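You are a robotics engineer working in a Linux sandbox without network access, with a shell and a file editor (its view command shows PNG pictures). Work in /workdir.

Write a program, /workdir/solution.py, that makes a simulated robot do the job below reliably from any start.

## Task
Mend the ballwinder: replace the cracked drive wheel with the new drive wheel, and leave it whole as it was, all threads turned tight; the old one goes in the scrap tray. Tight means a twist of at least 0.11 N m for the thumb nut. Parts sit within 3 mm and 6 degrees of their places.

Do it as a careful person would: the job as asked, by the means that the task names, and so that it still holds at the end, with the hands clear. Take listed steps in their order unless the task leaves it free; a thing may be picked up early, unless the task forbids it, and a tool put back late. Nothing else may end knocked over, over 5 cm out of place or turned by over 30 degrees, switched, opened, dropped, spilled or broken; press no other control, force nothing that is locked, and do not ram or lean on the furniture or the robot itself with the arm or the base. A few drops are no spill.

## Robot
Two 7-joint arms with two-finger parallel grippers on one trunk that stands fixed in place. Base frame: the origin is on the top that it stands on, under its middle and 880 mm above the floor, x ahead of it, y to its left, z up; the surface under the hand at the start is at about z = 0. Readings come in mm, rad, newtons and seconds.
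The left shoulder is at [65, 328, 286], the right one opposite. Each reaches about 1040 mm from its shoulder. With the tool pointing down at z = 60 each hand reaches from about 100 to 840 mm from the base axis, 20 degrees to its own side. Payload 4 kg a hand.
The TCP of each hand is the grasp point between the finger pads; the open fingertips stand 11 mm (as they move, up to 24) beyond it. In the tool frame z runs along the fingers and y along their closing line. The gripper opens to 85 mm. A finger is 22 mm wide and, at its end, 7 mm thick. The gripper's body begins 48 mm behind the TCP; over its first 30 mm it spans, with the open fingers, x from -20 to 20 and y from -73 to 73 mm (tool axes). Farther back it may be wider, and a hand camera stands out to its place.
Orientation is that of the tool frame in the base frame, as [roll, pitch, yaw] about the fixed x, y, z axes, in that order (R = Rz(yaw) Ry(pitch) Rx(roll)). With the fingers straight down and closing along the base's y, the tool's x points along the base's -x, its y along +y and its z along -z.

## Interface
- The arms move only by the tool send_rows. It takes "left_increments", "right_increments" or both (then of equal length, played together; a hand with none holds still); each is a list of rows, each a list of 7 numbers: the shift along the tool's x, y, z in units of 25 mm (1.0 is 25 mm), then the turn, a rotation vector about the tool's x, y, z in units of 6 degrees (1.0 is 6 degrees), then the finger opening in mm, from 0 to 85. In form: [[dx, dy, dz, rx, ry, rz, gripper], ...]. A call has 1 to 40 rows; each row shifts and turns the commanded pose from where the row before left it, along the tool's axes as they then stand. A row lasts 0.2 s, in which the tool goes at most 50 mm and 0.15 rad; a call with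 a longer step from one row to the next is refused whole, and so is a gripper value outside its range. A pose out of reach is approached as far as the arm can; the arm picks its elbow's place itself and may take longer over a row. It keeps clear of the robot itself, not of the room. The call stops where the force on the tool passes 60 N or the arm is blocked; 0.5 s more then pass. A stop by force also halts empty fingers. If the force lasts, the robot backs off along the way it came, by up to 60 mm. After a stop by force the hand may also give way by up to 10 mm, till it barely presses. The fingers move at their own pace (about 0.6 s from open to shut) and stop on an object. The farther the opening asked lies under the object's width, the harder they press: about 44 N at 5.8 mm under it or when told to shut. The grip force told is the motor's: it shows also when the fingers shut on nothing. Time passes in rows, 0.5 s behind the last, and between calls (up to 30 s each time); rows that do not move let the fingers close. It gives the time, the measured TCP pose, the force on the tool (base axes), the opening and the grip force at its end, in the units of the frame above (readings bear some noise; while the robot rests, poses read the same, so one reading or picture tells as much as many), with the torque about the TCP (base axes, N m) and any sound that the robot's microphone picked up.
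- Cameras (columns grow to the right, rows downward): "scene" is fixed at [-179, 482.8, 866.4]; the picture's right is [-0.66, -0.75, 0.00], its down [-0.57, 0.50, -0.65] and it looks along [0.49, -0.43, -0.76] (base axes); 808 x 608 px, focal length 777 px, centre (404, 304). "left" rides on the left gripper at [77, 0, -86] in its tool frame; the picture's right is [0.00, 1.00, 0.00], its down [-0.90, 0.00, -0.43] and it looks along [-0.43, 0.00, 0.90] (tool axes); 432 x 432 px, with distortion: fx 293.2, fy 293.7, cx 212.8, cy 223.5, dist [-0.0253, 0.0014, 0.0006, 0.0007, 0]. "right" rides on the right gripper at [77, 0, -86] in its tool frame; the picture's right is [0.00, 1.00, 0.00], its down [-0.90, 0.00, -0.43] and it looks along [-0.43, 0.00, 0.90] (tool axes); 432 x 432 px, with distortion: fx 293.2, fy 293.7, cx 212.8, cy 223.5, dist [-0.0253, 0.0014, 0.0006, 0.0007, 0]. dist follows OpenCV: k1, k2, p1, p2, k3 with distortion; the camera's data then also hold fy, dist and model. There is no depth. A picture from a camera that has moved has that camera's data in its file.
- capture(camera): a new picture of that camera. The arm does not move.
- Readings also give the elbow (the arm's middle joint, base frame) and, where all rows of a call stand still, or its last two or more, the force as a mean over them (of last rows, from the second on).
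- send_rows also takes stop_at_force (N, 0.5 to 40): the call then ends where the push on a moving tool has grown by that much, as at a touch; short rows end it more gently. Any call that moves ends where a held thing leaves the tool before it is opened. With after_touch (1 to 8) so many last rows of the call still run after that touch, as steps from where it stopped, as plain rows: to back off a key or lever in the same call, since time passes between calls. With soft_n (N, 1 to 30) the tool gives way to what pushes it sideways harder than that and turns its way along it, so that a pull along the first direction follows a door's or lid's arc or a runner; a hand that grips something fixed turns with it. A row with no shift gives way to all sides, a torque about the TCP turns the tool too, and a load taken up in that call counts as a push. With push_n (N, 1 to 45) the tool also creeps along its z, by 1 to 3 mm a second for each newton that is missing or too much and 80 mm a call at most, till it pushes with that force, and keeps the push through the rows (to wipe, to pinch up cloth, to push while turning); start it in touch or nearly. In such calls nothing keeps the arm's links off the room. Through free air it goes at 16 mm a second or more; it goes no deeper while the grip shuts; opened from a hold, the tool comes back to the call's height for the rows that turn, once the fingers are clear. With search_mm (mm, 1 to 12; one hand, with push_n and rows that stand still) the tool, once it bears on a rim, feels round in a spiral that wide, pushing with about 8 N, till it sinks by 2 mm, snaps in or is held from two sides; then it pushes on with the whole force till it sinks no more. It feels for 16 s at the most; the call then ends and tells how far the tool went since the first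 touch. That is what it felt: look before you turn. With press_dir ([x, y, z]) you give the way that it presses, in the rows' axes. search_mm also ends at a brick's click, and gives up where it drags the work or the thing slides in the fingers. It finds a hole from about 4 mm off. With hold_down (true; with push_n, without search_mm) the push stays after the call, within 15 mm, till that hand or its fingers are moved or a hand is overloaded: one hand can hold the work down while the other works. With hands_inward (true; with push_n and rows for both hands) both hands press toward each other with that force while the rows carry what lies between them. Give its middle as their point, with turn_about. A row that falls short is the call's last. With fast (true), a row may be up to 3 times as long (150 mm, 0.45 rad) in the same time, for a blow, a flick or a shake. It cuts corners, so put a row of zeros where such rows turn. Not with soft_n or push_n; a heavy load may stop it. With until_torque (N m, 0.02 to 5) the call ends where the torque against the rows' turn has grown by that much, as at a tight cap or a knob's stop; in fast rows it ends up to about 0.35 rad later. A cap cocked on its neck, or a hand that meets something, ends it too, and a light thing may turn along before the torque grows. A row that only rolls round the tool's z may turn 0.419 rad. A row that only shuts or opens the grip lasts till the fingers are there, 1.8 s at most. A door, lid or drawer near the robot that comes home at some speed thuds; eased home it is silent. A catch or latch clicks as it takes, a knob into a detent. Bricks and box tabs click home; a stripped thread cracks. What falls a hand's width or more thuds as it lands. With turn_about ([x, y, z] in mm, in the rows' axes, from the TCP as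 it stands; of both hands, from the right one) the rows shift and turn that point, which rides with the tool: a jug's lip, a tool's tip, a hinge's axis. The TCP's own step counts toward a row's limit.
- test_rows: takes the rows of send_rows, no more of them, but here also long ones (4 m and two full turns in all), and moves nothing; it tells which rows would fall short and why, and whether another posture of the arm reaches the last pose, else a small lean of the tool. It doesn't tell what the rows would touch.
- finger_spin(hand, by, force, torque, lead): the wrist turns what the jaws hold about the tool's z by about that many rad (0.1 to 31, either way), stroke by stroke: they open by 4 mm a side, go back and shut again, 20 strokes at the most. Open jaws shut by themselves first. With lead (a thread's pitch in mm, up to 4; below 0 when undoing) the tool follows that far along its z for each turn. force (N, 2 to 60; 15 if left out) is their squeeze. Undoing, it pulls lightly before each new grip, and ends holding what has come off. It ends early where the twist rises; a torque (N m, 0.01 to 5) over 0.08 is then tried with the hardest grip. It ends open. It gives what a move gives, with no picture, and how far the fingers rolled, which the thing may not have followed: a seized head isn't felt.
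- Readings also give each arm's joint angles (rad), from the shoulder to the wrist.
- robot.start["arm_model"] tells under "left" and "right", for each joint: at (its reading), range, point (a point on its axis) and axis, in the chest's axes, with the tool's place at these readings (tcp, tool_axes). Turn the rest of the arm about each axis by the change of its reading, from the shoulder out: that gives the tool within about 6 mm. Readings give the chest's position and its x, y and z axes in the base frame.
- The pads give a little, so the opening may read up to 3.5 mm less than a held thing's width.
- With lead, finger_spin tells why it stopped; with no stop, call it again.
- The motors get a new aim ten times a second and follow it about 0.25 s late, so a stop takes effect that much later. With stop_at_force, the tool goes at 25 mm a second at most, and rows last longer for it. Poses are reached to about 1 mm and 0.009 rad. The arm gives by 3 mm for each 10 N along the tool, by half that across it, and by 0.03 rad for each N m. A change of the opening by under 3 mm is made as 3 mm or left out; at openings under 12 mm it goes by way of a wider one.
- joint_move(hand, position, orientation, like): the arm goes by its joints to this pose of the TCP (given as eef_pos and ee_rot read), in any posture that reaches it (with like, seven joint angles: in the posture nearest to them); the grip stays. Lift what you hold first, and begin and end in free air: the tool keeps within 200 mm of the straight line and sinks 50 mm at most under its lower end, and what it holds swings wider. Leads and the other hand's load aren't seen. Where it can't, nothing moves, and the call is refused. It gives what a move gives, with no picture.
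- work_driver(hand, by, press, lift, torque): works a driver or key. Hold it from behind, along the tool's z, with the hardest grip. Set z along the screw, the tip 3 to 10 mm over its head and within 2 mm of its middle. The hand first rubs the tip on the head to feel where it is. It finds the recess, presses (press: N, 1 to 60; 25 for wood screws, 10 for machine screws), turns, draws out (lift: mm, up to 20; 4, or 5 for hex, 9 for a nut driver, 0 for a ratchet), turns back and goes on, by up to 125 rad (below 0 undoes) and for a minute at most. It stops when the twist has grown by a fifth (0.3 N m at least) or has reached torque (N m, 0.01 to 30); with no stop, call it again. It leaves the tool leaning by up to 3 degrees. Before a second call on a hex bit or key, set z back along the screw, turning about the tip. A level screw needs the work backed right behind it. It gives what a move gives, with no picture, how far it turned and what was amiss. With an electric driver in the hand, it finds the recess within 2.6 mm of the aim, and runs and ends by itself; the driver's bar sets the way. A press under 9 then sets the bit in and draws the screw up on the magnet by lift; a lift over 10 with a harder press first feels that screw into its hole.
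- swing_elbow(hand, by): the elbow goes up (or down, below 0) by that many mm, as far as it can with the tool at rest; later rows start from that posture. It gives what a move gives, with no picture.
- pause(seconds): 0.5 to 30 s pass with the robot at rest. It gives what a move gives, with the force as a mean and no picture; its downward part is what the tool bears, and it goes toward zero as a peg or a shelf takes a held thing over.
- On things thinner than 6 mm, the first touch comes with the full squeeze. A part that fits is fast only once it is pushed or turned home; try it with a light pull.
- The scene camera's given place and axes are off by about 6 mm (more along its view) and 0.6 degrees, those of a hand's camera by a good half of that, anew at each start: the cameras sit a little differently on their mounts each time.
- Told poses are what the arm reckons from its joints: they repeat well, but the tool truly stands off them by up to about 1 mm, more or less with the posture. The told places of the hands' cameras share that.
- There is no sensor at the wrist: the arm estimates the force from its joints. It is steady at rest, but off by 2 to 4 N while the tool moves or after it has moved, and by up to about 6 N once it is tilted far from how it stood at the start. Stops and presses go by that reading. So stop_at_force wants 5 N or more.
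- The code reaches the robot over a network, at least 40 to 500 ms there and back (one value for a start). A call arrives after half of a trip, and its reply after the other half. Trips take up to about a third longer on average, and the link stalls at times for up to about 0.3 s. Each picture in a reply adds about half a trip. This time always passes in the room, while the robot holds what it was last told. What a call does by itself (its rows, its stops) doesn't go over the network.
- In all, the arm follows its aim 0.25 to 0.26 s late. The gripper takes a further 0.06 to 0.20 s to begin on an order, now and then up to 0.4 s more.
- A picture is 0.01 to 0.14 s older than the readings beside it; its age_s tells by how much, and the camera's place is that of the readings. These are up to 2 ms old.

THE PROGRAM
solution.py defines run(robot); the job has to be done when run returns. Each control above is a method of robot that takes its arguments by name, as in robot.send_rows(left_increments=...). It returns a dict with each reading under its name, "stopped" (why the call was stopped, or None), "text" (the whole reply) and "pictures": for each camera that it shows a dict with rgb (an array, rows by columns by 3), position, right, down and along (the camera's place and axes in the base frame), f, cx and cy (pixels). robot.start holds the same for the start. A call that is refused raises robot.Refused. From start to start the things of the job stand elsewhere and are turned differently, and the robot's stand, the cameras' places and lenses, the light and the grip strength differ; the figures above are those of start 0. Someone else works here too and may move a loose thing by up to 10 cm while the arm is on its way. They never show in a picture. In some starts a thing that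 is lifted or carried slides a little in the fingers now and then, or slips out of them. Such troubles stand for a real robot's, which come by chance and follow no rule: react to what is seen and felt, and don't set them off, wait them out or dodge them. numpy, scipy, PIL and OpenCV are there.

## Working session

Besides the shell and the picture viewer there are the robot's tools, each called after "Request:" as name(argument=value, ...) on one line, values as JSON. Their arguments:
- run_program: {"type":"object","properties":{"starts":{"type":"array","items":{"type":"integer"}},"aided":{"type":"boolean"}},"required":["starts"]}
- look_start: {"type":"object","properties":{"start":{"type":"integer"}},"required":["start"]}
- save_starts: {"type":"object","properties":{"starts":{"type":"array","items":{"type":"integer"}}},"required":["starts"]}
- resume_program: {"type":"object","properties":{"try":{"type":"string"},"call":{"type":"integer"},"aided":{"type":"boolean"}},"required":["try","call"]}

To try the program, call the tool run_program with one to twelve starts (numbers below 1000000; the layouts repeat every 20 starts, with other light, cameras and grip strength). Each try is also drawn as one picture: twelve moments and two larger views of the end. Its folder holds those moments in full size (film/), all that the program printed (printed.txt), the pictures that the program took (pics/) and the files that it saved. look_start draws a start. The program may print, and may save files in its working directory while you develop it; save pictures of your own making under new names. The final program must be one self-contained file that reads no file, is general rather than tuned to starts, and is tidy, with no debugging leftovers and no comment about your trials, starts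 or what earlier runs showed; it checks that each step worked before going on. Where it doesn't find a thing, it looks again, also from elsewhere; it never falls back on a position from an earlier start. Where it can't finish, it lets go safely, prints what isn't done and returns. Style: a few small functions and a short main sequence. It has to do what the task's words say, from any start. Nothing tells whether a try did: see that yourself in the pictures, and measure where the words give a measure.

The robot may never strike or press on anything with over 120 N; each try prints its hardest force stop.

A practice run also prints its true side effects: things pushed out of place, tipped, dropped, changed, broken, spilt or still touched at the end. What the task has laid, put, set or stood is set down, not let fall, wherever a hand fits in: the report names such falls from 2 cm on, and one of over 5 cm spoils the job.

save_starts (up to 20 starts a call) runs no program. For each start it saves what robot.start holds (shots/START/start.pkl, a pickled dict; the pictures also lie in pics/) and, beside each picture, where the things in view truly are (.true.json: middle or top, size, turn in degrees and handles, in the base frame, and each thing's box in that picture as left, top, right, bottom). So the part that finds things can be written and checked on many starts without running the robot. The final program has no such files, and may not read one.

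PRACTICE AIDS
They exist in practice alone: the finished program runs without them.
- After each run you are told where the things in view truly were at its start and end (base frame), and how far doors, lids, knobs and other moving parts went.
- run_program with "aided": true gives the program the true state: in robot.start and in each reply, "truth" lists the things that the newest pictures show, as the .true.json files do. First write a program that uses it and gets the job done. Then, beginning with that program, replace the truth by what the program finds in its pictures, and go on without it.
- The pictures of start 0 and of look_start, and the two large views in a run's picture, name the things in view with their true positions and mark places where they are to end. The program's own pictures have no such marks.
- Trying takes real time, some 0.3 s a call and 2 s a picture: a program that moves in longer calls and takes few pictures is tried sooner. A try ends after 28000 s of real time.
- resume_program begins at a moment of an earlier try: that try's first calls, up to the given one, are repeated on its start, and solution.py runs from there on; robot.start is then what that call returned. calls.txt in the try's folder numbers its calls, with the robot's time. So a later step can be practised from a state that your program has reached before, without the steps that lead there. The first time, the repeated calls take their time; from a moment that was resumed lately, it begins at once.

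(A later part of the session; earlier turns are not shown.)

Request:
run_program(starts=[324,325,326,327,328,329,330,331,332,333,334,335])

```text
start 324: the program ran to its end; ended at 642 s after 408 calls; force stops 0; side effects: none; picture: runs/037_start324/film.png
truly, at the start (base frame, mm): drive wheel middle [322.0, 293.0, 25.0], turned -49.0 degrees; winder bridge middle [254.0, 68.0, 69.0], turned -90.0 degrees; winder crank middle [246.0, 14.0, 99.0], turned -120.0 degrees; winder cone middle [254.0, 107.0, 119.0], turned -90.0 degrees; thumb nut middle [254.0, 30.0, 99.0], turned -90.0 degrees; cracked drive wheel middle [254.0, 30.0, 51.0], turned -90.0 degrees; scrap tray top [360.0, -255.0, 16.0], turned -90.0 degrees; leaflet middle [580.0, -78.0, 133.0], turned -90.0 degrees; scrap tray middle [360.0, -255.0, 25.0], turned -90.0 degrees; paste dauber middle [500.0, 320.0, 30.0], turned 90.0 degrees; paste pot middle [510.0, 400.0, 15.0], turned -90.0 degrees; winder repair board middle [320.0, 65.0, 6.0], turned -90.0 degrees; ballwinder base middle [254.0, 65.0, 71.0], turned -90.0 degrees; card embosser crank middle [790.0, 288.0, 115.0], turned to 0.0 degrees (shut 0.0, open 360.0); pattern weight middle [620.0, 470.0, 23.0], turned 90.0 degrees; yellow t-shirt middle [589.0, -388.0, 38.0], its own corners (two of the hem, then the upper outer ends) [[507.0, -396.0, 6.0], [573.0, -383.0, 6.0], [637.0, -486.0, 6.0], [531.0, -320.0, 6.0]], the middle of its top edge [669.0, -409.0, 6.0], 19% lying open
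truly, at the end (base frame, mm): drive wheel middle [254.0, 30.0, 51.0], turned -94.0 degrees; winder bridge middle [254.0, 69.0, 69.0], turned -91.0 degrees; winder crank middle [246.0, 14.0, 99.0], turned -119.0 degrees; winder cone middle [254.0, 107.0, 119.0], turned -86.0 degrees; thumb nut middle [254.0, 30.0, 99.0], turned 67.0 degrees; cracked drive wheel middle [360.0, -255.0, 29.0], turned -138.0 degrees; scrap tray top [360.0, -255.0, 16.0], turned -90.0 degrees; ballwinder base middle [254.0, 65.0, 71.0], turned -90.0 degrees; winder repair board middle [320.0, 65.0, 6.0], turned -90.0 degrees; leaflet middle [580.0, -78.0, 133.0], turned -90.0 degrees; scrap tray middle [360.0, -255.0, 25.0], turned -90.0 degrees; ink pad middle [300.0, 710.0, 8.0], turned -90.0 degrees; repair ticket middle [430.0, 710.0, 1.0], turned -90.0 degrees
truly, parts that move: card embosser crank turns from 0 (shut) to 360 (open) degrees: 0 at the start, 0 to 0 on the way, 0 at the end; card embosser pressure lever turns from -40 (shut) to 10 (open) degrees: -40 at the start, -40 to -40 on the way, -40 at the end; card embosser roller turns from 0 (shut) to 360 (open) degrees: 0 at the start, 0 to 0 on the way, 0 at the end; card embosser lower roller turns from 0 (shut) to 360 (open) degrees: 0 at the start, 0 to 0 on the way, 0 at the end
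Once more: the crank does not go down onto its seat.
The new wheel is in, the winder is whole and the cracked wheel lies in the scrap tray.

start 325: the program ran to its end; ended at 591 s after 378 calls; force stops 0; side effects: none; picture: runs/037_start325/film.png
truly, at the start (base frame, mm): drive wheel middle [233.0, 310.0, 25.0], turned 147.0 degrees; winder bridge middle [204.0, 68.0, 69.0], turned -90.0 degrees; winder crank middle [196.0, 14.0, 99.0], turned -120.0 degrees; winder cone middle [204.0, 107.0, 119.0], turned -90.0 degrees; thumb nut middle [204.0, 30.0, 99.0], turned -90.0 degrees; cracked drive wheel middle [204.0, 30.0, 51.0], turned -90.0 degrees; scrap tray top [310.0, -255.0, 16.0], turned -90.0 degrees; leaflet middle [530.0, -78.0, 133.0], turned -90.0 degrees; paste dauber middle [450.0, 320.0, 30.0], turned 90.0 degrees; paste pot middle [460.0, 400.0, 15.0], turned -90.0 degrees; scrap tray middle [310.0, -255.0, 25.0], turned -90.0 degrees; winder repair board middle [270.0, 65.0, 6.0], turned -90.0 degrees; ballwinder base middle [204.0, 65.0, 71.0], turned -90.0 degrees; yellow t-shirt middle [539.0, -387.0, 38.0], its own corners (two of the hem, then the upper outer ends) [[458.0, -396.0, 6.0], [523.0, -382.0, 6.0], [588.0, -486.0, 6.0], [482.0, -320.0, 6.0]], the middle of its top edge [619.0, -409.0, 6.0], 19% lying open; sewing basket middle [530.0, -402.0, 45.0], turned -90.0 degrees; card embosser crank middle [740.0, 288.0, 115.0], turned to 0.0 degrees (shut 0.0, open 360.0)
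truly, at the end (base frame, mm): drive wheel middle [204.0, 30.0, 51.0], turned 90.0 degrees; winder bridge middle [204.0, 68.0, 69.0], turned -90.0 degrees; winder crank middle [196.0, 14.0, 99.0], turned -120.0 degrees; winder cone middle [204.0, 107.0, 119.0], turned -87.0 degrees; thumb nut middle [204.0, 30.0, 99.0], turned 91.0 degrees; cracked drive wheel middle [310.0, -255.0, 29.0], turned -140.0 degrees; scrap tray top [310.0, -255.0, 16.0], turned -90.0 degrees; ballwinder base middle [204.0, 65.0, 71.0], turned -90.0 degrees; winder repair board middle [270.0, 65.0, 6.0], turned -90.0 degrees; paste pot middle [460.0, 400.0, 15.0], turned -90.0 degrees; paste dauber middle [450.0, 320.0, 30.0], turned 90.0 degrees; leaflet middle [530.0, -78.0, 133.0], turned -90.0 degrees; scrap tray middle [310.0, -255.0, 25.0], turned -90.0 degrees
truly, parts that move: card embosser crank turns from 0 (shut) to 360 (open) degrees: 0 at the start, 0 to 0 on the way, 0 at the end; button press lever turns from -55 (shut) to -5 (open) degrees: -55 at the start, -55 to -55 on the way, -55 at the end; packing table top center drawer slides from 0 (shut) to 288 (open) mm: 0 at the start, 0 to 0 on the way, 0 at the end; card embosser roller turns from 0 (shut) to 360 (open) degrees: 0 at the start, 0 to 0 on the way, 0 at the end; card embosser lower roller turns from 0 (shut) to 360 (open) degrees: 0 at the start, 0 to 0 on the way, 0 at the end; card embosser roller yoke slides from 0 (shut) to 4 (open) mm: 0 at the start, 0 to 0 on the way, 0 at the end
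The new wheel is in, the winder is whole and the cracked wheel lies in the scrap tray.

start 326: the program ran to its end; ended at 723 s after 419 calls; force stops 0; side effects: none; picture: runs/037_start326/film.png
truly, at the start (base frame, mm): drive wheel middle [359.0, 313.0, 25.0], turned 139.0 degrees; winder bridge middle [254.0, 68.0, 69.0], turned -90.0 degrees; winder crank middle [246.0, 14.0, 99.0], turned -120.0 degrees; winder cone middle [254.0, 107.0, 119.0], turned -90.0 degrees; thumb nut middle [254.0, 30.0, 99.0], turned -90.0 degrees; cracked drive wheel middle [254.0, 30.0, 51.0], turned -90.0 degrees; scrap tray top [360.0, -255.0, 16.0], turned -90.0 degrees; leaflet middle [580.0, -78.0, 133.0], turned -90.0 degrees; paste dauber middle [500.0, 320.0, 30.0], turned 90.0 degrees; paste pot middle [510.0, 400.0, 15.0], turned -90.0 degrees; winder repair board middle [320.0, 65.0, 6.0], turned -90.0 degrees; scrap tray middle [360.0, -255.0, 25.0], turned -90.0 degrees; ballwinder base middle [254.0, 65.0, 71.0], turned -90.0 degrees; card embosser crank middle [790.0, 288.0, 115.0], turned to 0.0 degrees (shut 0.0, open 360.0); pattern weight middle [620.0, 470.0, 23.0], turned 90.0 degrees
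truly, at the end (base frame, mm): drive wheel middle [254.0, 30.0, 51.0], turned 86.0 degrees; winder bridge middle [253.0, 68.0, 69.0], turned -90.0 degrees; winder crank middle [245.0, 15.0, 99.0], turned -120.0 degrees; winder cone middle [254.0, 107.0, 119.0], turned -87.0 degrees; thumb nut middle [254.0, 30.0, 99.0], turned 57.0 degrees; cracked drive wheel middle [361.0, -256.0, 29.0], turned -138.0 degrees; scrap tray top [360.0, -255.0, 16.0], turned -90.0 degrees; ballwinder base middle [254.0, 65.0, 71.0], turned -90.0 degrees; winder repair board middle [320.0, 65.0, 6.0], turned -90.0 degrees; paste pot middle [510.0, 400.0, 15.0], turned -90.0 degrees; paste dauber middle [500.0, 320.0, 30.0], turned 90.0 degrees; scrap tray middle [360.0, -255.0, 25.0], turned -90.0 degrees; leaflet middle [580.0, -78.0, 133.0], turned -90.0 degrees; pattern weight middle [620.0, 470.0, 23.0], turned 90.0 degrees; repair ticket middle [430.0, 710.0, 1.0], turned -90.0 degrees; pattern weight middle [620.0, 550.0, 23.0], turned 90.0 degrees
truly, parts that move: card embosser crank turns from 0 (shut) to 360 (open) degrees: 0 at the start, 0 to 0 on the way, 0 at the end; card embosser roller turns from 0 (shut) to 360 (open) degrees: 0 at the start, 0 to 0 on the way, 0 at the end; card embosser lower roller turns from 0 (shut) to 360 (open) degrees: 0 at the start, 0 to 0 on the way, 0 at the end
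Once more: the crank has swung in the fingers.
The new wheel is in, the winder is whole and the cracked wheel lies in the scrap tray.

start 327: the program ran to its end; ended at 580 s after 369 calls; force stops 0; side effects: none; picture: runs/037_start327/film.png
truly, at the start (base frame, mm): drive wheel middle [324.0, 273.0, 25.0], turned -104.0 degrees; winder bridge middle [254.0, -32.0, 69.0], turned -90.0 degrees; winder crank middle [246.0, -86.0, 99.0], turned -120.0 degrees; winder cone middle [254.0, 7.0, 119.0], turned -90.0 degrees; thumb nut middle [254.0, -70.0, 99.0], turned -90.0 degrees; cracked drive wheel middle [254.0, -70.0, 51.0], turned -90.0 degrees; scrap tray top [360.0, -355.0, 16.0], turned -90.0 degrees; leaflet middle [594.0, -173.0, 133.0], turned -93.0 degrees; ballwinder base middle [254.0, -35.0, 71.0], turned -90.0 degrees; winder repair board middle [320.0, -35.0, 6.0], turned -90.0 degrees; paste dauber middle [500.0, 220.0, 30.0], turned 90.0 degrees; scrap tray middle [360.0, -355.0, 25.0], turned -90.0 degrees; paste pot middle [510.0, 300.0, 15.0], turned -90.0 degrees
truly, at the end (base frame, mm): drive wheel middle [254.0, -70.0, 51.0], turned -156.0 degrees; winder bridge middle [254.0, -31.0, 69.0], turned -90.0 degrees; winder crank middle [246.0, -86.0, 99.0], turned -119.0 degrees; winder cone middle [254.0, 7.0, 119.0], turned -85.0 degrees; thumb nut middle [254.0, -70.0, 99.0], turned 69.0 degrees; cracked drive wheel middle [361.0, -355.0, 29.0], turned -148.0 degrees; scrap tray top [360.0, -355.0, 16.0], turned -90.0 degrees; ballwinder base middle [254.0, -35.0, 71.0], turned -90.0 degrees; winder repair board middle [320.0, -35.0, 6.0], turned -90.0 degrees; paste pot middle [510.0, 300.0,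 15.0], turned -90.0 degrees; scrap tray middle [360.0, -355.0, 25.0], turned -90.0 degrees; leaflet middle [594.0, -173.0, 133.0], turned -93.0 degrees
truly, parts that move: card embosser roller turns from 0 (shut) to 360 (open) degrees: 0 at the start, 0 to 0 on the way, 0 at the end; card embosser roller yoke slides from 0 (shut) to 4 (open) mm: 0 at the start, 0 to 0 on the way, 0 at the end; card embosser lower roller turns from 0 (shut) to 360 (open) degrees: 0 at the start, 0 to 0 on the way, 0 at the end
The new wheel is in, the winder is whole and the cracked wheel lies in the scrap tray.

start 328: the program ran to its end; ended at 713 s after 416 calls; force stops 0; side effects: none; picture: runs/037_start328/film.png
truly, at the start (base frame, mm): drive wheel middle [279.0, 265.0, 25.0], turned 7.0 degrees; winder bridge middle [254.0, 68.0, 69.0], turned -90.0 degrees; winder crank middle [246.0, 14.0, 99.0], turned -120.0 degrees; winder cone middle [254.0, 107.0, 119.0], turned -90.0 degrees; thumb nut middle [254.0, 30.0, 99.0], turned -90.0 degrees; cracked drive wheel middle [254.0, 30.0, 51.0], turned -90.0 degrees; scrap tray top [360.0, -255.0, 16.0], turned -90.0 degrees; paste dauber middle [500.0, 320.0, 30.0], turned 90.0 degrees; leaflet middle [580.0, -78.0, 133.0], turned -90.0 degrees; paste pot middle [510.0, 400.0, 15.0], turned -90.0 degrees; scrap tray middle [360.0, -255.0, 25.0], turned -90.0 degrees; winder repair board middle [320.0, 65.0, 6.0], turned -90.0 degrees; ballwinder base middle [254.0, 65.0, 71.0], turned -90.0 degrees
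truly, at the end (base frame, mm): drive wheel middle [254.0, 30.0, 51.0], turned -41.0 degrees; winder bridge middle [254.0, 69.0, 69.0], turned -90.0 degrees; winder crank middle [246.0, 14.0, 99.0], turned -119.0 degrees; winder cone middle [254.0, 107.0, 119.0], turned -91.0 degrees; thumb nut middle [254.0, 30.0, 99.0], turned 57.0 degrees; cracked drive wheel middle [361.0, -255.0, 29.0], turned -139.0 degrees; scrap tray top [360.0, -255.0, 16.0], turned -90.0 degrees; ballwinder base middle [254.0, 65.0, 71.0], turned -90.0 degrees; winder repair board middle [320.0, 65.0, 6.0], turned -90.0 degrees; paste pot middle [510.0, 400.0, 15.0], turned -90.0 degrees; paste dauber middle [500.0, 320.0, 30.0], turned 90.0 degrees; leaflet middle [580.0, -78.0, 133.0], turned -90.0 degrees; scrap tray middle [360.0, -255.0, 25.0], turned -90.0 degrees; ink pad middle [299.0, 710.0, 8.0], turned -90.0 degrees; pattern weight middle [620.0, 470.0, 23.0], turned 90.0 degrees; repair ticket middle [430.0, 710.0, 1.0], turned -90.0 degrees
truly, parts that move: packing table top center drawer slides from 0 (shut) to 288 (open) mm: 0 at the start, 0 to 0 on the way, 0 at the end; card embosser roller turns from 0 (shut) to 360 (open) degrees: 0 at the start, 0 to 0 on the way, 0 at the end; card embosser roller yoke slides from 0 (shut) to 4 (open) mm: 0 at the start, 0 to 0 on the way, 0 at the end; card embosser lower roller turns from 0 (shut) to 360 (open) degrees: 0 at the start, 0 to 0 on the way, 0 at the end; card embosser crank turns from 0 (shut) to 360 (open) degrees: 0 at the start, 0 to 0 on the way, 0 at the end
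Once more: the bridge slipped out of the fingers.
The new wheel is in, the winder is whole and the cracked wheel lies in the scrap tray.

start 329: the program ran to its end; ended at 608 s after 368 calls; force stops 0; side effects: none; picture: runs/037_start329/film.png
truly, at the start (base frame, mm): drive wheel middle [322.0, 307.0, 25.0], turned -90.0 degrees; winder bridge middle [254.0, 18.0, 69.0], turned -90.0 degrees; winder crank middle [246.0, -36.0, 99.0], turned -120.0 degrees; winder cone middle [254.0, 57.0, 119.0], turned -90.0 degrees; thumb nut middle [254.0, -20.0, 99.0], turned -90.0 degrees; cracked drive wheel middle [254.0, -20.0, 51.0], turned -90.0 degrees; scrap tray top [360.0, -305.0, 16.0], turned -90.0 degrees; leaflet middle [580.0, -128.0, 133.0], turned -90.0 degrees; scrap tray middle [360.0, -305.0, 25.0], turned -90.0 degrees; paste dauber middle [500.0, 270.0, 30.0], turned 90.0 degrees; yellow t-shirt middle [589.0, -437.0, 38.0], its own corners (two of the hem, then the upper outer ends) [[508.0, -446.0, 6.0], [573.0, -432.0, 6.0], [638.0, -536.0, 6.0], [532.0, -370.0, 6.0]], the middle of its top edge [669.0, -459.0, 6.0], 19% lying open; sewing basket middle [580.0, -452.0, 45.0], turned -90.0 degrees; paste pot middle [510.0, 350.0, 15.0], turned -90.0 degrees; button press lever middle [842.0, -400.0, 302.0], turned to -55.0 degrees (shut -55.0, open -5.0); button press ram middle [790.0, -400.0, 111.0], slid to -0.0 (shut 0.0, open 44.0); winder repair board middle [320.0, 15.0, 6.0], turned -90.0 degrees
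truly, at the end (base frame, mm): drive wheel middle [254.0, -20.0, 51.0], turned -146.0 degrees; winder bridge middle [254.0, 18.0, 69.0], turned -90.0 degrees; winder crank middle [245.0, -36.0, 99.0], turned -120.0 degrees; winder cone middle [254.0, 56.0, 119.0], turned -86.0 degrees; thumb nut middle [254.0, -20.0, 99.0], turned 64.0 degrees; cracked drive wheel middle [360.0, -306.0, 29.0], turned -148.0 degrees; scrap tray top [360.0, -305.0, 16.0], turned -90.0 degrees; ballwinder base middle [254.0, 15.0, 71.0], turned -90.0 degrees; winder repair board middle [320.0, 15.0, 6.0], turned -90.0 degrees; paste pot middle [510.0, 350.0, 15.0], turned -90.0 degrees; paste dauber middle [500.0, 270.0, 30.0], turned 90.0 degrees; leaflet middle [580.0, -128.0, 133.0], turned -90.0 degrees; scrap tray middle [360.0, -305.0, 25.0], turned -90.0 degrees
truly, parts that move: button press lever turns from -55 (shut) to -5 (open) degrees: -55 at the start, -55 to -55 on the way, -55 at the end; button press ram slides from 0 (shut) to 44 (open) mm: -0 at the start, -0 to -0 on the way, -0 at the end; card embosser roller turns from 0 (shut) to 360 (open) degrees: 0 at the start, 0 to 0 on the way, 0 at the end; card embosser roller yoke slides from 0 (shut) to 4 (open) mm: 0 at the start, 0 to 0 on the way, 0 at the end; card embosser lower roller turns from 0 (shut) to 360 (open) degrees: 0 at the start, 0 to 0 on the way, 0 at the end
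The new wheel is in, the winder is whole and the cracked wheel lies in the scrap tray.

start 330: the program ran to its end; ended at 579 s after 383 calls; force stops 0; side effects: none; picture: runs/037_start330/film.png
truly, at the start (base frame, mm): drive wheel middle [340.0, 354.0, 25.0], turned 100.0 degrees; winder bridge middle [254.0, 68.0, 69.0], turned -90.0 degrees; winder crank middle [246.0, 14.0, 99.0], turned -120.0 degrees; winder cone middle [254.0, 107.0, 119.0], turned -90.0 degrees; thumb nut middle [254.0, 30.0, 99.0], turned -90.0 degrees; cracked drive wheel middle [254.0, 30.0, 51.0], turned -90.0 degrees; scrap tray top [360.0, -255.0, 16.0], turned -90.0 degrees; paste dauber middle [500.0, 320.0, 30.0], turned 90.0 degrees; leaflet middle [580.0, -78.0, 133.0], turned -90.0 degrees; paste pot middle [510.0, 400.0, 15.0], turned -90.0 degrees; ballwinder base middle [254.0, 65.0, 71.0], turned -90.0 degrees; winder repair board middle [320.0, 65.0, 6.0], turned -90.0 degrees; scrap tray middle [360.0, -255.0, 25.0], turned -90.0 degrees; card embosser crank middle [790.0, 288.0, 115.0], turned to 0.0 degrees (shut 0.0, open 360.0); pattern weight middle [620.0, 470.0, 23.0], turned 90.0 degrees
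truly, at the end (base frame, mm): drive wheel middle [254.0, 30.0, 51.0], turned 35.0 degrees; winder bridge middle [254.0, 69.0, 69.0], turned -90.0 degrees; winder crank middle [246.0, 14.0, 99.0], turned -120.0 degrees; winder cone middle [254.0, 107.0, 119.0], turned -88.0 degrees; thumb nut middle [254.0, 30.0, 99.0], turned 69.0 degrees; cracked drive wheel middle [360.0, -255.0, 29.0], turned -138.0 degrees; scrap tray top [360.0, -255.0, 16.0], turned -90.0 degrees; ballwinder base middle [254.0, 65.0, 71.0], turned -90.0 degrees; winder repair board middle [320.0, 65.0, 6.0], turned -90.0 degrees; paste pot middle [510.0, 400.0, 15.0], turned -90.0 degrees; paste dauber middle [500.0, 320.0, 30.0], turned 90.0 degrees; leaflet middle [580.0, -78.0, 133.0], turned -90.0 degrees; scrap tray middle [360.0, -255.0, 25.0], turned -90.0 degrees; pattern weight middle [620.0, 470.0, 23.0], turned 90.0 degrees; repair ticket middle [430.0, 710.0, 1.0], turned -90.0 degrees; pattern weight middle [620.0, 550.0, 23.0], turned 90.0 degrees
truly, parts that move: card embosser crank turns from 0 (shut) to 360 (open) degrees: 0 at the start, 0 to 0 on the way, 0 at the end; card embosser roller turns from 0 (shut) to 360 (open) degrees: 0 at the start, 0 to 0 on the way, 0 at the end; card embosser lower roller turns from 0 (shut) to 360 (open) degrees: 0 at the start, 0 to 0 on the way, 0 at the end
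The new wheel is in, the winder is whole and the cracked wheel lies in the scrap tray.

start 331: the program ran to its end; ended at 744 s after 461 calls; force stops 0; side effects: none; picture: runs/037_start331/film.png
truly, at the start (base frame, mm): drive wheel middle [309.0, 307.0, 25.0], turned -34.0 degrees; winder bridge middle [254.0, 68.0, 69.0], turned -90.0 degrees; winder crank middle [246.0, 14.0, 99.0], turned -120.0 degrees; winder cone middle [254.0, 107.0, 119.0], turned -90.0 degrees; thumb nut middle [254.0, 30.0, 99.0], turned -90.0 degrees; cracked drive wheel middle [254.0, 30.0, 51.0], turned -90.0 degrees; scrap tray top [360.0, -255.0, 16.0], turned -90.0 degrees; paste dauber middle [500.0, 320.0, 30.0], turned 90.0 degrees; paste pot middle [510.0, 400.0, 15.0], turned -90.0 degrees; leaflet middle [592.0, -68.0, 133.0], turned -90.0 degrees; pattern weight middle [620.0, 470.0, 23.0], turned 90.0 degrees; card embosser crank middle [790.0, 288.0, 115.0], turned to 0.0 degrees (shut 0.0, open 360.0); ballwinder base middle [254.0, 65.0, 71.0], turned -90.0 degrees; winder repair board middle [320.0, 65.0, 6.0], turned -90.0 degrees; pattern weight middle [620.0, 550.0, 23.0], turned 90.0 degrees; scrap tray middle [360.0, -255.0, 25.0], turned -90.0 degrees
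truly, at the end (base frame, mm): drive wheel middle [254.0, 30.0, 51.0], turned -84.0 degrees; winder bridge middle [254.0, 68.0, 69.0], turned -90.0 degrees; winder crank middle [246.0, 14.0, 99.0], turned -119.0 degrees; winder cone middle [254.0, 106.0, 119.0], turned -89.0 degrees; thumb nut middle [254.0, 30.0, 99.0], turned 81.0 degrees; cracked drive wheel middle [359.0, -254.0, 29.0], turned -138.0 degrees; scrap tray top [360.0, -255.0, 16.0], turned -90.0 degrees; ballwinder base middle [254.0, 65.0, 71.0], turned -90.0 degrees; winder repair board middle [320.0, 65.0, 6.0], turned -90.0 degrees; paste pot middle [510.0, 400.0, 15.0], turned -90.0 degrees; paste dauber middle [500.0, 320.0, 30.0], turned 90.0 degrees; scrap tray middle [360.0, -255.0, 25.0], turned -90.0 degrees; leaflet middle [592.0, -68.0, 133.0], turned -90.0 degrees
truly, parts that move: card embosser crank turns from 0 (shut) to 360 (open) degrees: 0 at the start, 0 to 0 on the way, 0 at the end; card embosser roller turns from 0 (shut) to 360 (open) degrees: 0 at the start, 0 to 0 on the way, 0 at the end; card embosser roller yoke slides from 0 (shut) to 4 (open) mm: 0 at the start, 0 to 0 on the way, 0 at the end; card embosser lower roller turns from 0 (shut) to 360 (open) degrees: 0 at the start, 0 to 0 on the way, 0 at the end; card embosser pressure lever turns from -40 (shut) to 10 (open) degrees: -40 at the start, -40 to -40 on the way, -40 at the end
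Once more: the new wheel was not where it had been.
Once more: the bridge does not sit as it should.
The new wheel is in, the winder is whole and the cracked wheel lies in the scrap tray.

start 332: the program ran to its end; ended at 909 s after 487 calls; force stops 0; side effects: none; picture: runs/037_start332/film.png
truly, at the start (base frame, mm): drive wheel middle [357.0, 353.0, 25.0], turned -36.0 degrees; winder bridge middle [254.0, 68.0, 69.0], turned -90.0 degrees; winder crank middle [246.0, 14.0, 99.0], turned -120.0 degrees; winder cone middle [254.0, 107.0, 119.0], turned -90.0 degrees; thumb nut middle [254.0, 30.0, 99.0], turned -90.0 degrees; cracked drive wheel middle [254.0, 30.0, 51.0], turned -90.0 degrees; scrap tray top [360.0, -255.0, 16.0], turned -90.0 degrees; paste dauber middle [500.0, 320.0, 30.0], turned 90.0 degrees; paste pot middle [510.0, 400.0, 15.0], turned -90.0 degrees; leaflet middle [597.0, -68.0, 133.0], turned -91.0 degrees; pattern weight middle [620.0, 470.0, 23.0], turned 90.0 degrees; card embosser crank middle [790.0, 288.0, 115.0], turned to 0.0 degrees (shut 0.0, open 360.0); scrap tray middle [360.0, -255.0, 25.0], turned -90.0 degrees; winder repair board middle [320.0, 65.0, 6.0], turned -90.0 degrees; ballwinder base middle [254.0, 65.0, 71.0], turned -90.0 degrees; card embosser roller yoke middle [790.0, 150.0, 91.0], slid to 0.0 (shut 0.0, open 4.0)
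truly, at the end (base frame, mm): drive wheel middle [254.0, 30.0, 51.0], turned -97.0 degrees; winder bridge middle [254.0, 69.0, 69.0], turned -90.0 degrees; winder crank middle [245.0, 14.0, 99.0], turned -120.0 degrees; winder cone middle [254.0, 107.0, 119.0], turned -89.0 degrees; thumb nut middle [254.0, 30.0, 99.0], turned 159.0 degrees; cracked drive wheel middle [361.0, -255.0, 29.0], turned -138.0 degrees; scrap tray top [360.0, -255.0, 16.0], turned -90.0 degrees; ballwinder base middle [254.0, 65.0, 71.0], turned -90.0 degrees; winder repair board middle [320.0, 65.0, 6.0], turned -90.0 degrees; paste dauber middle [500.0, 320.0, 30.0], turned 90.0 degrees; scrap tray middle [360.0, -255.0, 25.0], turned -90.0 degrees; leaflet middle [597.0, -68.0, 133.0], turned -91.0 degrees; ink pad middle [299.0, 710.0, 8.0], turned -90.0 degrees; repair ticket middle [430.0, 710.0, 1.0], turned -90.0 degrees; pattern weight middle [620.0, 550.0, 23.0], turned 90.0 degrees; pattern weight middle [620.0, 630.0, 23.0], turned 90.0 degrees
truly, parts that move: card embosser crank turns from 0 (shut) to 360 (open) degrees: 0 at the start, 0 to 0 on the way, 0 at the end; card embosser roller yoke slides from 0 (shut) to 4 (open) mm: 0 at the start, 0 to 0 on the way, 0 at the end; packing table top center drawer slides from 0 (shut) to 288 (open) mm: 0 at the start, 0 to 0 on the way, 0 at the end; card embosser pressure lever turns from -40 (shut) to 10 (open) degrees: -40 at the start, -40 to -40 on the way, -40 at the end; card embosser roller turns from 0 (shut) to 360 (open) degrees: 0 at the start, 0 to 0 on the way, 0 at the end; card embosser lower roller turns from 0 (shut) to 360 (open) degrees: 0 at the start, 0 to 0 on the way, 0 at the end
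Once more: the thumb nut slipped out of the fingers.
Once more: the thumb nut had toppled.
Once more: the thumb nut had toppled.
Once more: the thumb nut had toppled.
The new wheel is in, the winder is whole and the cracked wheel lies in the scrap tray.

start 333: the program ran to its end; ended at 987 s after 516 calls; force stops 0; side effects: none; picture: runs/037_start333/film.png
truly, at the start (base frame, mm): drive wheel middle [324.0, 327.0, 25.0], turned 38.0 degrees; winder bridge middle [254.0, 68.0, 69.0], turned -90.0 degrees; winder crank middle [246.0, 14.0, 99.0], turned -120.0 degrees; winder cone middle [254.0, 107.0, 119.0], turned -90.0 degrees; thumb nut middle [254.0, 30.0, 99.0], turned -90.0 degrees; cracked drive wheel middle [254.0, 30.0, 51.0], turned -90.0 degrees; scrap tray top [360.0, -255.0, 16.0], turned -90.0 degrees; leaflet middle [580.0, -78.0, 133.0], turned -90.0 degrees; paste dauber middle [500.0, 320.0, 30.0], turned 90.0 degrees; scrap tray middle [360.0, -255.0, 25.0], turned -90.0 degrees; winder repair board middle [320.0, 65.0, 6.0], turned -90.0 degrees; ballwinder base middle [254.0, 65.0, 71.0], turned -90.0 degrees; paste pot middle [510.0, 400.0, 15.0], turned -90.0 degrees; yellow t-shirt middle [589.0, -388.0, 38.0], its own corners (two of the hem, then the upper outer ends) [[507.0, -396.0, 6.0], [573.0, -383.0, 6.0], [637.0, -486.0, 6.0], [531.0, -320.0, 6.0]], the middle of its top edge [669.0, -409.0, 6.0], 19% lying open; sewing basket middle [580.0, -402.0, 45.0], turned -90.0 degrees; card embosser crank middle [790.0, 288.0, 115.0], turned to 0.0 degrees (shut 0.0, open 360.0)
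truly, at the end (base frame, mm): drive wheel middle [254.0, 30.0, 51.0], turned -15.0 degrees; winder bridge middle [253.0, 68.0, 69.0], turned -90.0 degrees; winder crank middle [245.0, 14.0, 99.0], turned -120.0 degrees; winder cone middle [254.0, 106.0, 119.0], turned -88.0 degrees; thumb nut middle [254.0, 30.0, 99.0], turned -117.0 degrees; cracked drive wheel middle [360.0, -255.0, 29.0], turned -138.0 degrees; scrap tray top [360.0, -255.0, 16.0], turned -90.0 degrees; ballwinder base middle [254.0, 65.0, 71.0], turned -90.0 degrees; winder repair board middle [320.0, 65.0, 6.0], turned -90.0 degrees; paste pot middle [510.0, 400.0, 15.0], turned -90.0 degrees; paste dauber middle [500.0, 320.0, 30.0], turned 90.0 degrees; scrap tray middle [360.0, -255.0, 25.0], turned -90.0 degrees; leaflet middle [580.0, -78.0, 133.0], turned -90.0 degrees; pattern weight middle [620.0, 470.0, 23.0], turned 90.0 degrees
truly, parts that move: card embosser crank turns from 0 (shut) to 360 (open) degrees: 0 at the start, 0 to 0 on the way, 0 at the end; card embosser roller turns from 0 (shut) to 360 (open) degrees: 0 at the start, 0 to 0 on the way, 0 at the end; card embosser lower roller turns from 0 (shut) to 360 (open) degrees: 0 at the start, 0 to 0 on the way, 0 at the end
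Once more: the thumb nut does not go down onto its seat.
Once more: the thumb nut is not between the fingers.
Once more: the thumb nut did not come up with the fingers.
Once more: the thumb nut did not come up with the fingers.
Once more: the thumb nut had toppled.
The new wheel is in, the winder is whole and the cracked wheel lies in the scrap tray.

start 334: the program ran to its end; ended at 700 s after 417 calls; force stops 0; side effects: none; picture: runs/037_start334/film.png
truly, at the start (base frame, mm): drive wheel middle [354.0, 433.0, 25.0], turned 93.0 degrees; winder bridge middle [254.0, 118.0, 69.0], turned -90.0 degrees; winder crank middle [246.0, 64.0, 99.0], turned -120.0 degrees; winder cone middle [254.0, 157.0, 119.0], turned -90.0 degrees; thumb nut middle [254.0, 80.0, 99.0], turned -90.0 degrees; cracked drive wheel middle [254.0, 80.0, 51.0], turned -90.0 degrees; scrap tray top [360.0, -205.0, 16.0], turned -90.0 degrees; leaflet middle [580.0, -28.0, 133.0], turned -90.0 degrees; winder repair board middle [320.0, 115.0, 6.0], turned -90.0 degrees; ballwinder base middle [254.0, 115.0, 71.0], turned -90.0 degrees; scrap tray middle [360.0, -205.0, 25.0], turned -90.0 degrees; paste dauber middle [500.0, 370.0, 30.0], turned 90.0 degrees; paste pot middle [510.0, 450.0, 15.0], turned -90.0 degrees; pattern weight middle [620.0, 520.0, 23.0], turned 90.0 degrees; card embosser crank middle [790.0, 338.0, 115.0], turned to 0.0 degrees (shut 0.0, open 360.0); pattern weight middle [620.0, 600.0, 23.0], turned 90.0 degrees
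truly, at the end (base frame, mm): drive wheel middle [253.0, 80.0, 51.0], turned 27.0 degrees; winder bridge middle [254.0, 118.0, 69.0], turned -90.0 degrees; winder crank middle [246.0, 64.0, 99.0], turned -119.0 degrees; winder cone middle [254.0, 156.0, 119.0], turned -91.0 degrees; thumb nut middle [254.0, 80.0, 99.0], turned 63.0 degrees; cracked drive wheel middle [361.0, -205.0, 29.0], turned -130.0 degrees; scrap tray top [360.0, -205.0, 16.0], turned -90.0 degrees; ballwinder base middle [254.0, 115.0, 71.0], turned -90.0 degrees; winder repair board middle [320.0, 115.0, 6.0], turned -90.0 degrees; paste dauber middle [500.0, 370.0, 30.0], turned 90.0 degrees; paste pot middle [510.0, 450.0, 15.0], turned -90.0 degrees; leaflet middle [580.0, -28.0, 133.0], turned -90.0 degrees; scrap tray middle [360.0, -205.0, 25.0], turned -90.0 degrees; pattern weight middle [620.0, 520.0, 23.0], turned 90.0 degrees; pattern weight middle [620.0, 600.0, 23.0], turned 90.0 degrees; ink pad middle [300.0, 760.0, 8.0], turned -90.0 degrees
truly, parts that move: card embosser crank turns from 0 (shut) to 360 (open) degrees: 0 at the start, 0 to 0 on the way, 0 at the end; card embosser roller turns from 0 (shut) to 360 (open) degrees: 0 at the start, 0 to 0 on the way, 0 at the end; card embosser lower roller turns from 0 (shut) to 360 (open) degrees: 0 at the start, 0 to 0 on the way, 0 at the end
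Once more: the cracked wheel slipped out of the fingers.
The new wheel is in, the winder is whole and the cracked wheel lies in the scrap tray.

start 335: the program ran to its end; ended at 573 s after 385 calls; force stops 0; side effects: none; picture: runs/037_start335/film.png
truly, at the start (base frame, mm): drive wheel middle [348.0, 329.0, 25.0], turned -72.0 degrees; winder bridge middle [254.0, 68.0, 69.0], turned -90.0 degrees; winder crank middle [246.0, 14.0, 99.0], turned -120.0 degrees; winder cone middle [254.0, 107.0, 119.0], turned -90.0 degrees; thumb nut middle [254.0, 30.0, 99.0], turned -90.0 degrees; cracked drive wheel middle [254.0, 30.0, 51.0], turned -90.0 degrees; scrap tray top [360.0, -255.0, 16.0], turned -90.0 degrees; leaflet middle [595.0, -73.0, 133.0], turned -92.0 degrees; paste dauber middle [500.0, 320.0, 30.0], turned 90.0 degrees; scrap tray middle [360.0, -255.0, 25.0], turned -90.0 degrees; winder repair board middle [320.0, 65.0, 6.0], turned -90.0 degrees; ballwinder base middle [254.0, 65.0, 71.0], turned -90.0 degrees; paste pot middle [510.0, 400.0, 15.0], turned -90.0 degrees; yellow t-shirt middle [589.0, -388.0, 38.0], its own corners (two of the hem, then the upper outer ends) [[507.0, -396.0, 6.0], [573.0, -383.0, 6.0], [637.0, -486.0, 6.0], [531.0, -320.0, 6.0]], the middle of its top edge [669.0, -409.0, 6.0], 19% lying open
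truly, at the end (base frame, mm): drive wheel middle [254.0, 30.0, 51.0], turned -127.0 degrees; winder bridge middle [254.0, 69.0, 69.0], turned -90.0 degrees; winder crank middle [245.0, 14.0, 99.0], turned -120.0 degrees; winder cone middle [254.0, 107.0, 119.0], turned -89.0 degrees; thumb nut middle [254.0, 30.0, 99.0], turned 62.0 degrees; cracked drive wheel middle [361.0, -256.0, 29.0], turned -138.0 degrees; scrap tray top [360.0, -255.0, 16.0], turned -90.0 degrees; ballwinder base middle [254.0, 65.0, 71.0], turned -90.0 degrees; winder repair board middle [320.0, 65.0, 6.0], turned -90.0 degrees; paste pot middle [510.0, 400.0, 15.0], turned -90.0 degrees; paste dauber middle [500.0, 320.0, 30.0], turned 90.0 degrees; scrap tray middle [360.0, -255.0, 25.0], turned -90.0 degrees; leaflet middle [595.0, -73.0, 133.0], turned -92.0 degrees
truly, parts that move: packing table top center drawer slides from 0 (shut) to 288 (open) mm: 0 at the start, 0 to 0 on the way, 0 at the end; card embosser roller turns from 0 (shut) to 360 (open) degrees: 0 at the start, 0 to 0 on the way, 0 at the end; card embosser lower roller turns from 0 (shut) to 360 (open) degrees: 0 at the start, 0 to 0 on the way, 0 at the end; card embosser crank turns from 0 (shut) to 360 (open) degrees: 0 at the start, 0 to 0 on the way, 0 at the end
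The new wheel is in, the winder is whole and the cracked wheel lies in the scrap tray.
```

View /workdir/runs/037_start333/film.png

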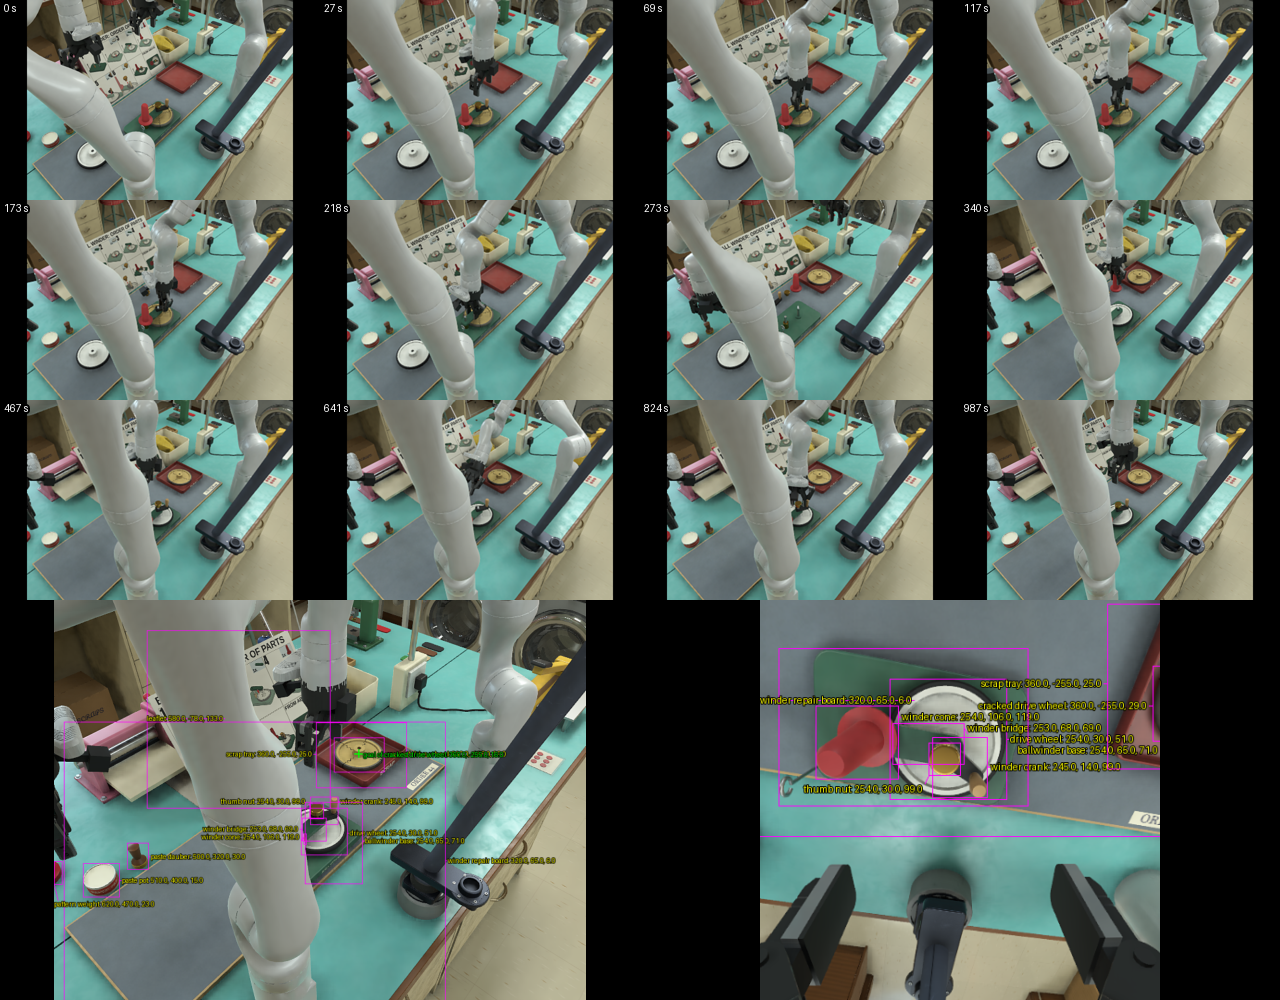

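```bash
cd /workdir && md5sum solution.py locked_037.py; ls runs/037_start333; ls runs/037_start333/pics | grep right.png | tr '\n' ' '; echo; tail -3 runs/037_start333/calls.txt; python3 - <<'E'
import glob,cv2,numpy as np
fs=sorted(glob.glob('/workdir/runs/037_start333/pics/*right.png'))[-44:-12]
ims=[]
for f in fs:
    im=cv2.resize(cv2.imread(f),(240,240)); cv2.putText(im,f.split('/')[-1][:3],(4,18),0,0.6,(0,255,255),2); ims.append(im)
cv2.imwrite('/workdir/m333.png',np.vstack([np.hstack(ims[i:i+8]) for i in range(0,32,8)]))
ims=[]
for d in sorted(glob.glob('/workdir/runs/037_start*')):
    im=cv2.imread(sorted(glob.glob(d+'/pics/*right.png'))[-3]); cv2.putText(im,d[-3:],(4,18),0,0.6,(0,255,255),2); ims.append(im)
cv2.imwrite('/workdir/mend.png',np.vstack([np.hstack(ims[i:i+4]) for i in range(0,12,4)]))
E
```

```text
5096fabf1244779e03a4baecde28faac  solution.py
5096fabf1244779e03a4baecde28faac  locked_037.py
calls.txt
film
film.png
pics
printed.txt
solution.py
000_right.png 010_right.png 013_right.png 015_right.png 018_right.png 020_right.png 074_right.png 077_right.png 083_right.png 085_right.png 091_right.png 093_right.png 096_right.png 102_right.png 104_right.png 111_right.png 113_right.png 116_right.png 122_right.png 124_right.png 129_right.png 132_right.png 135_right.png 140_right.png 143_right.png 145_right.png 152_right.png 154_right.png 157_right.png 163_right.png 195_right.png 201_right.png 204_right.png 207_right.png 213_right.png 215_right.png 220_right.png 222_right.png 225_right.png 234_right.png 236_right.png 242_right.png 244_right.png 247_right.png 255_right.png 257_right.png 263_right.png 265_right.png 268_right.png 278_right.png 280_right.png 282_right.png 284_right.png 287_right.png 289_right.png 291_right.png 294_right.png 298_right.png 301_right.png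 303_right.png 305_right.png 308_right.png 310_right.png 312_right.png 317_right.png 319_right.png 327_right.png 329_right.png 331_right.png 333_right.png 336_right.png 338_right.png 340_right.png 346_right.png 348_right.png 352_right.png 358_right.png 362_right.png 364_right.png 366_right.png 368_right.png 371_right.png 373_right.png 375_right.png 381_right.png 383_right.png 396_right.png 398_right.png 400_right.png 402_right.png 405_right.png 407_right.png 409_right.png 413_right.png 415_right.png 418_right.png 554_right.png 556_right.png 558_right.png 560_right.png 
514 985.7 s send_rows
515 985.8 s capture
516 986.9 s send_rows
```

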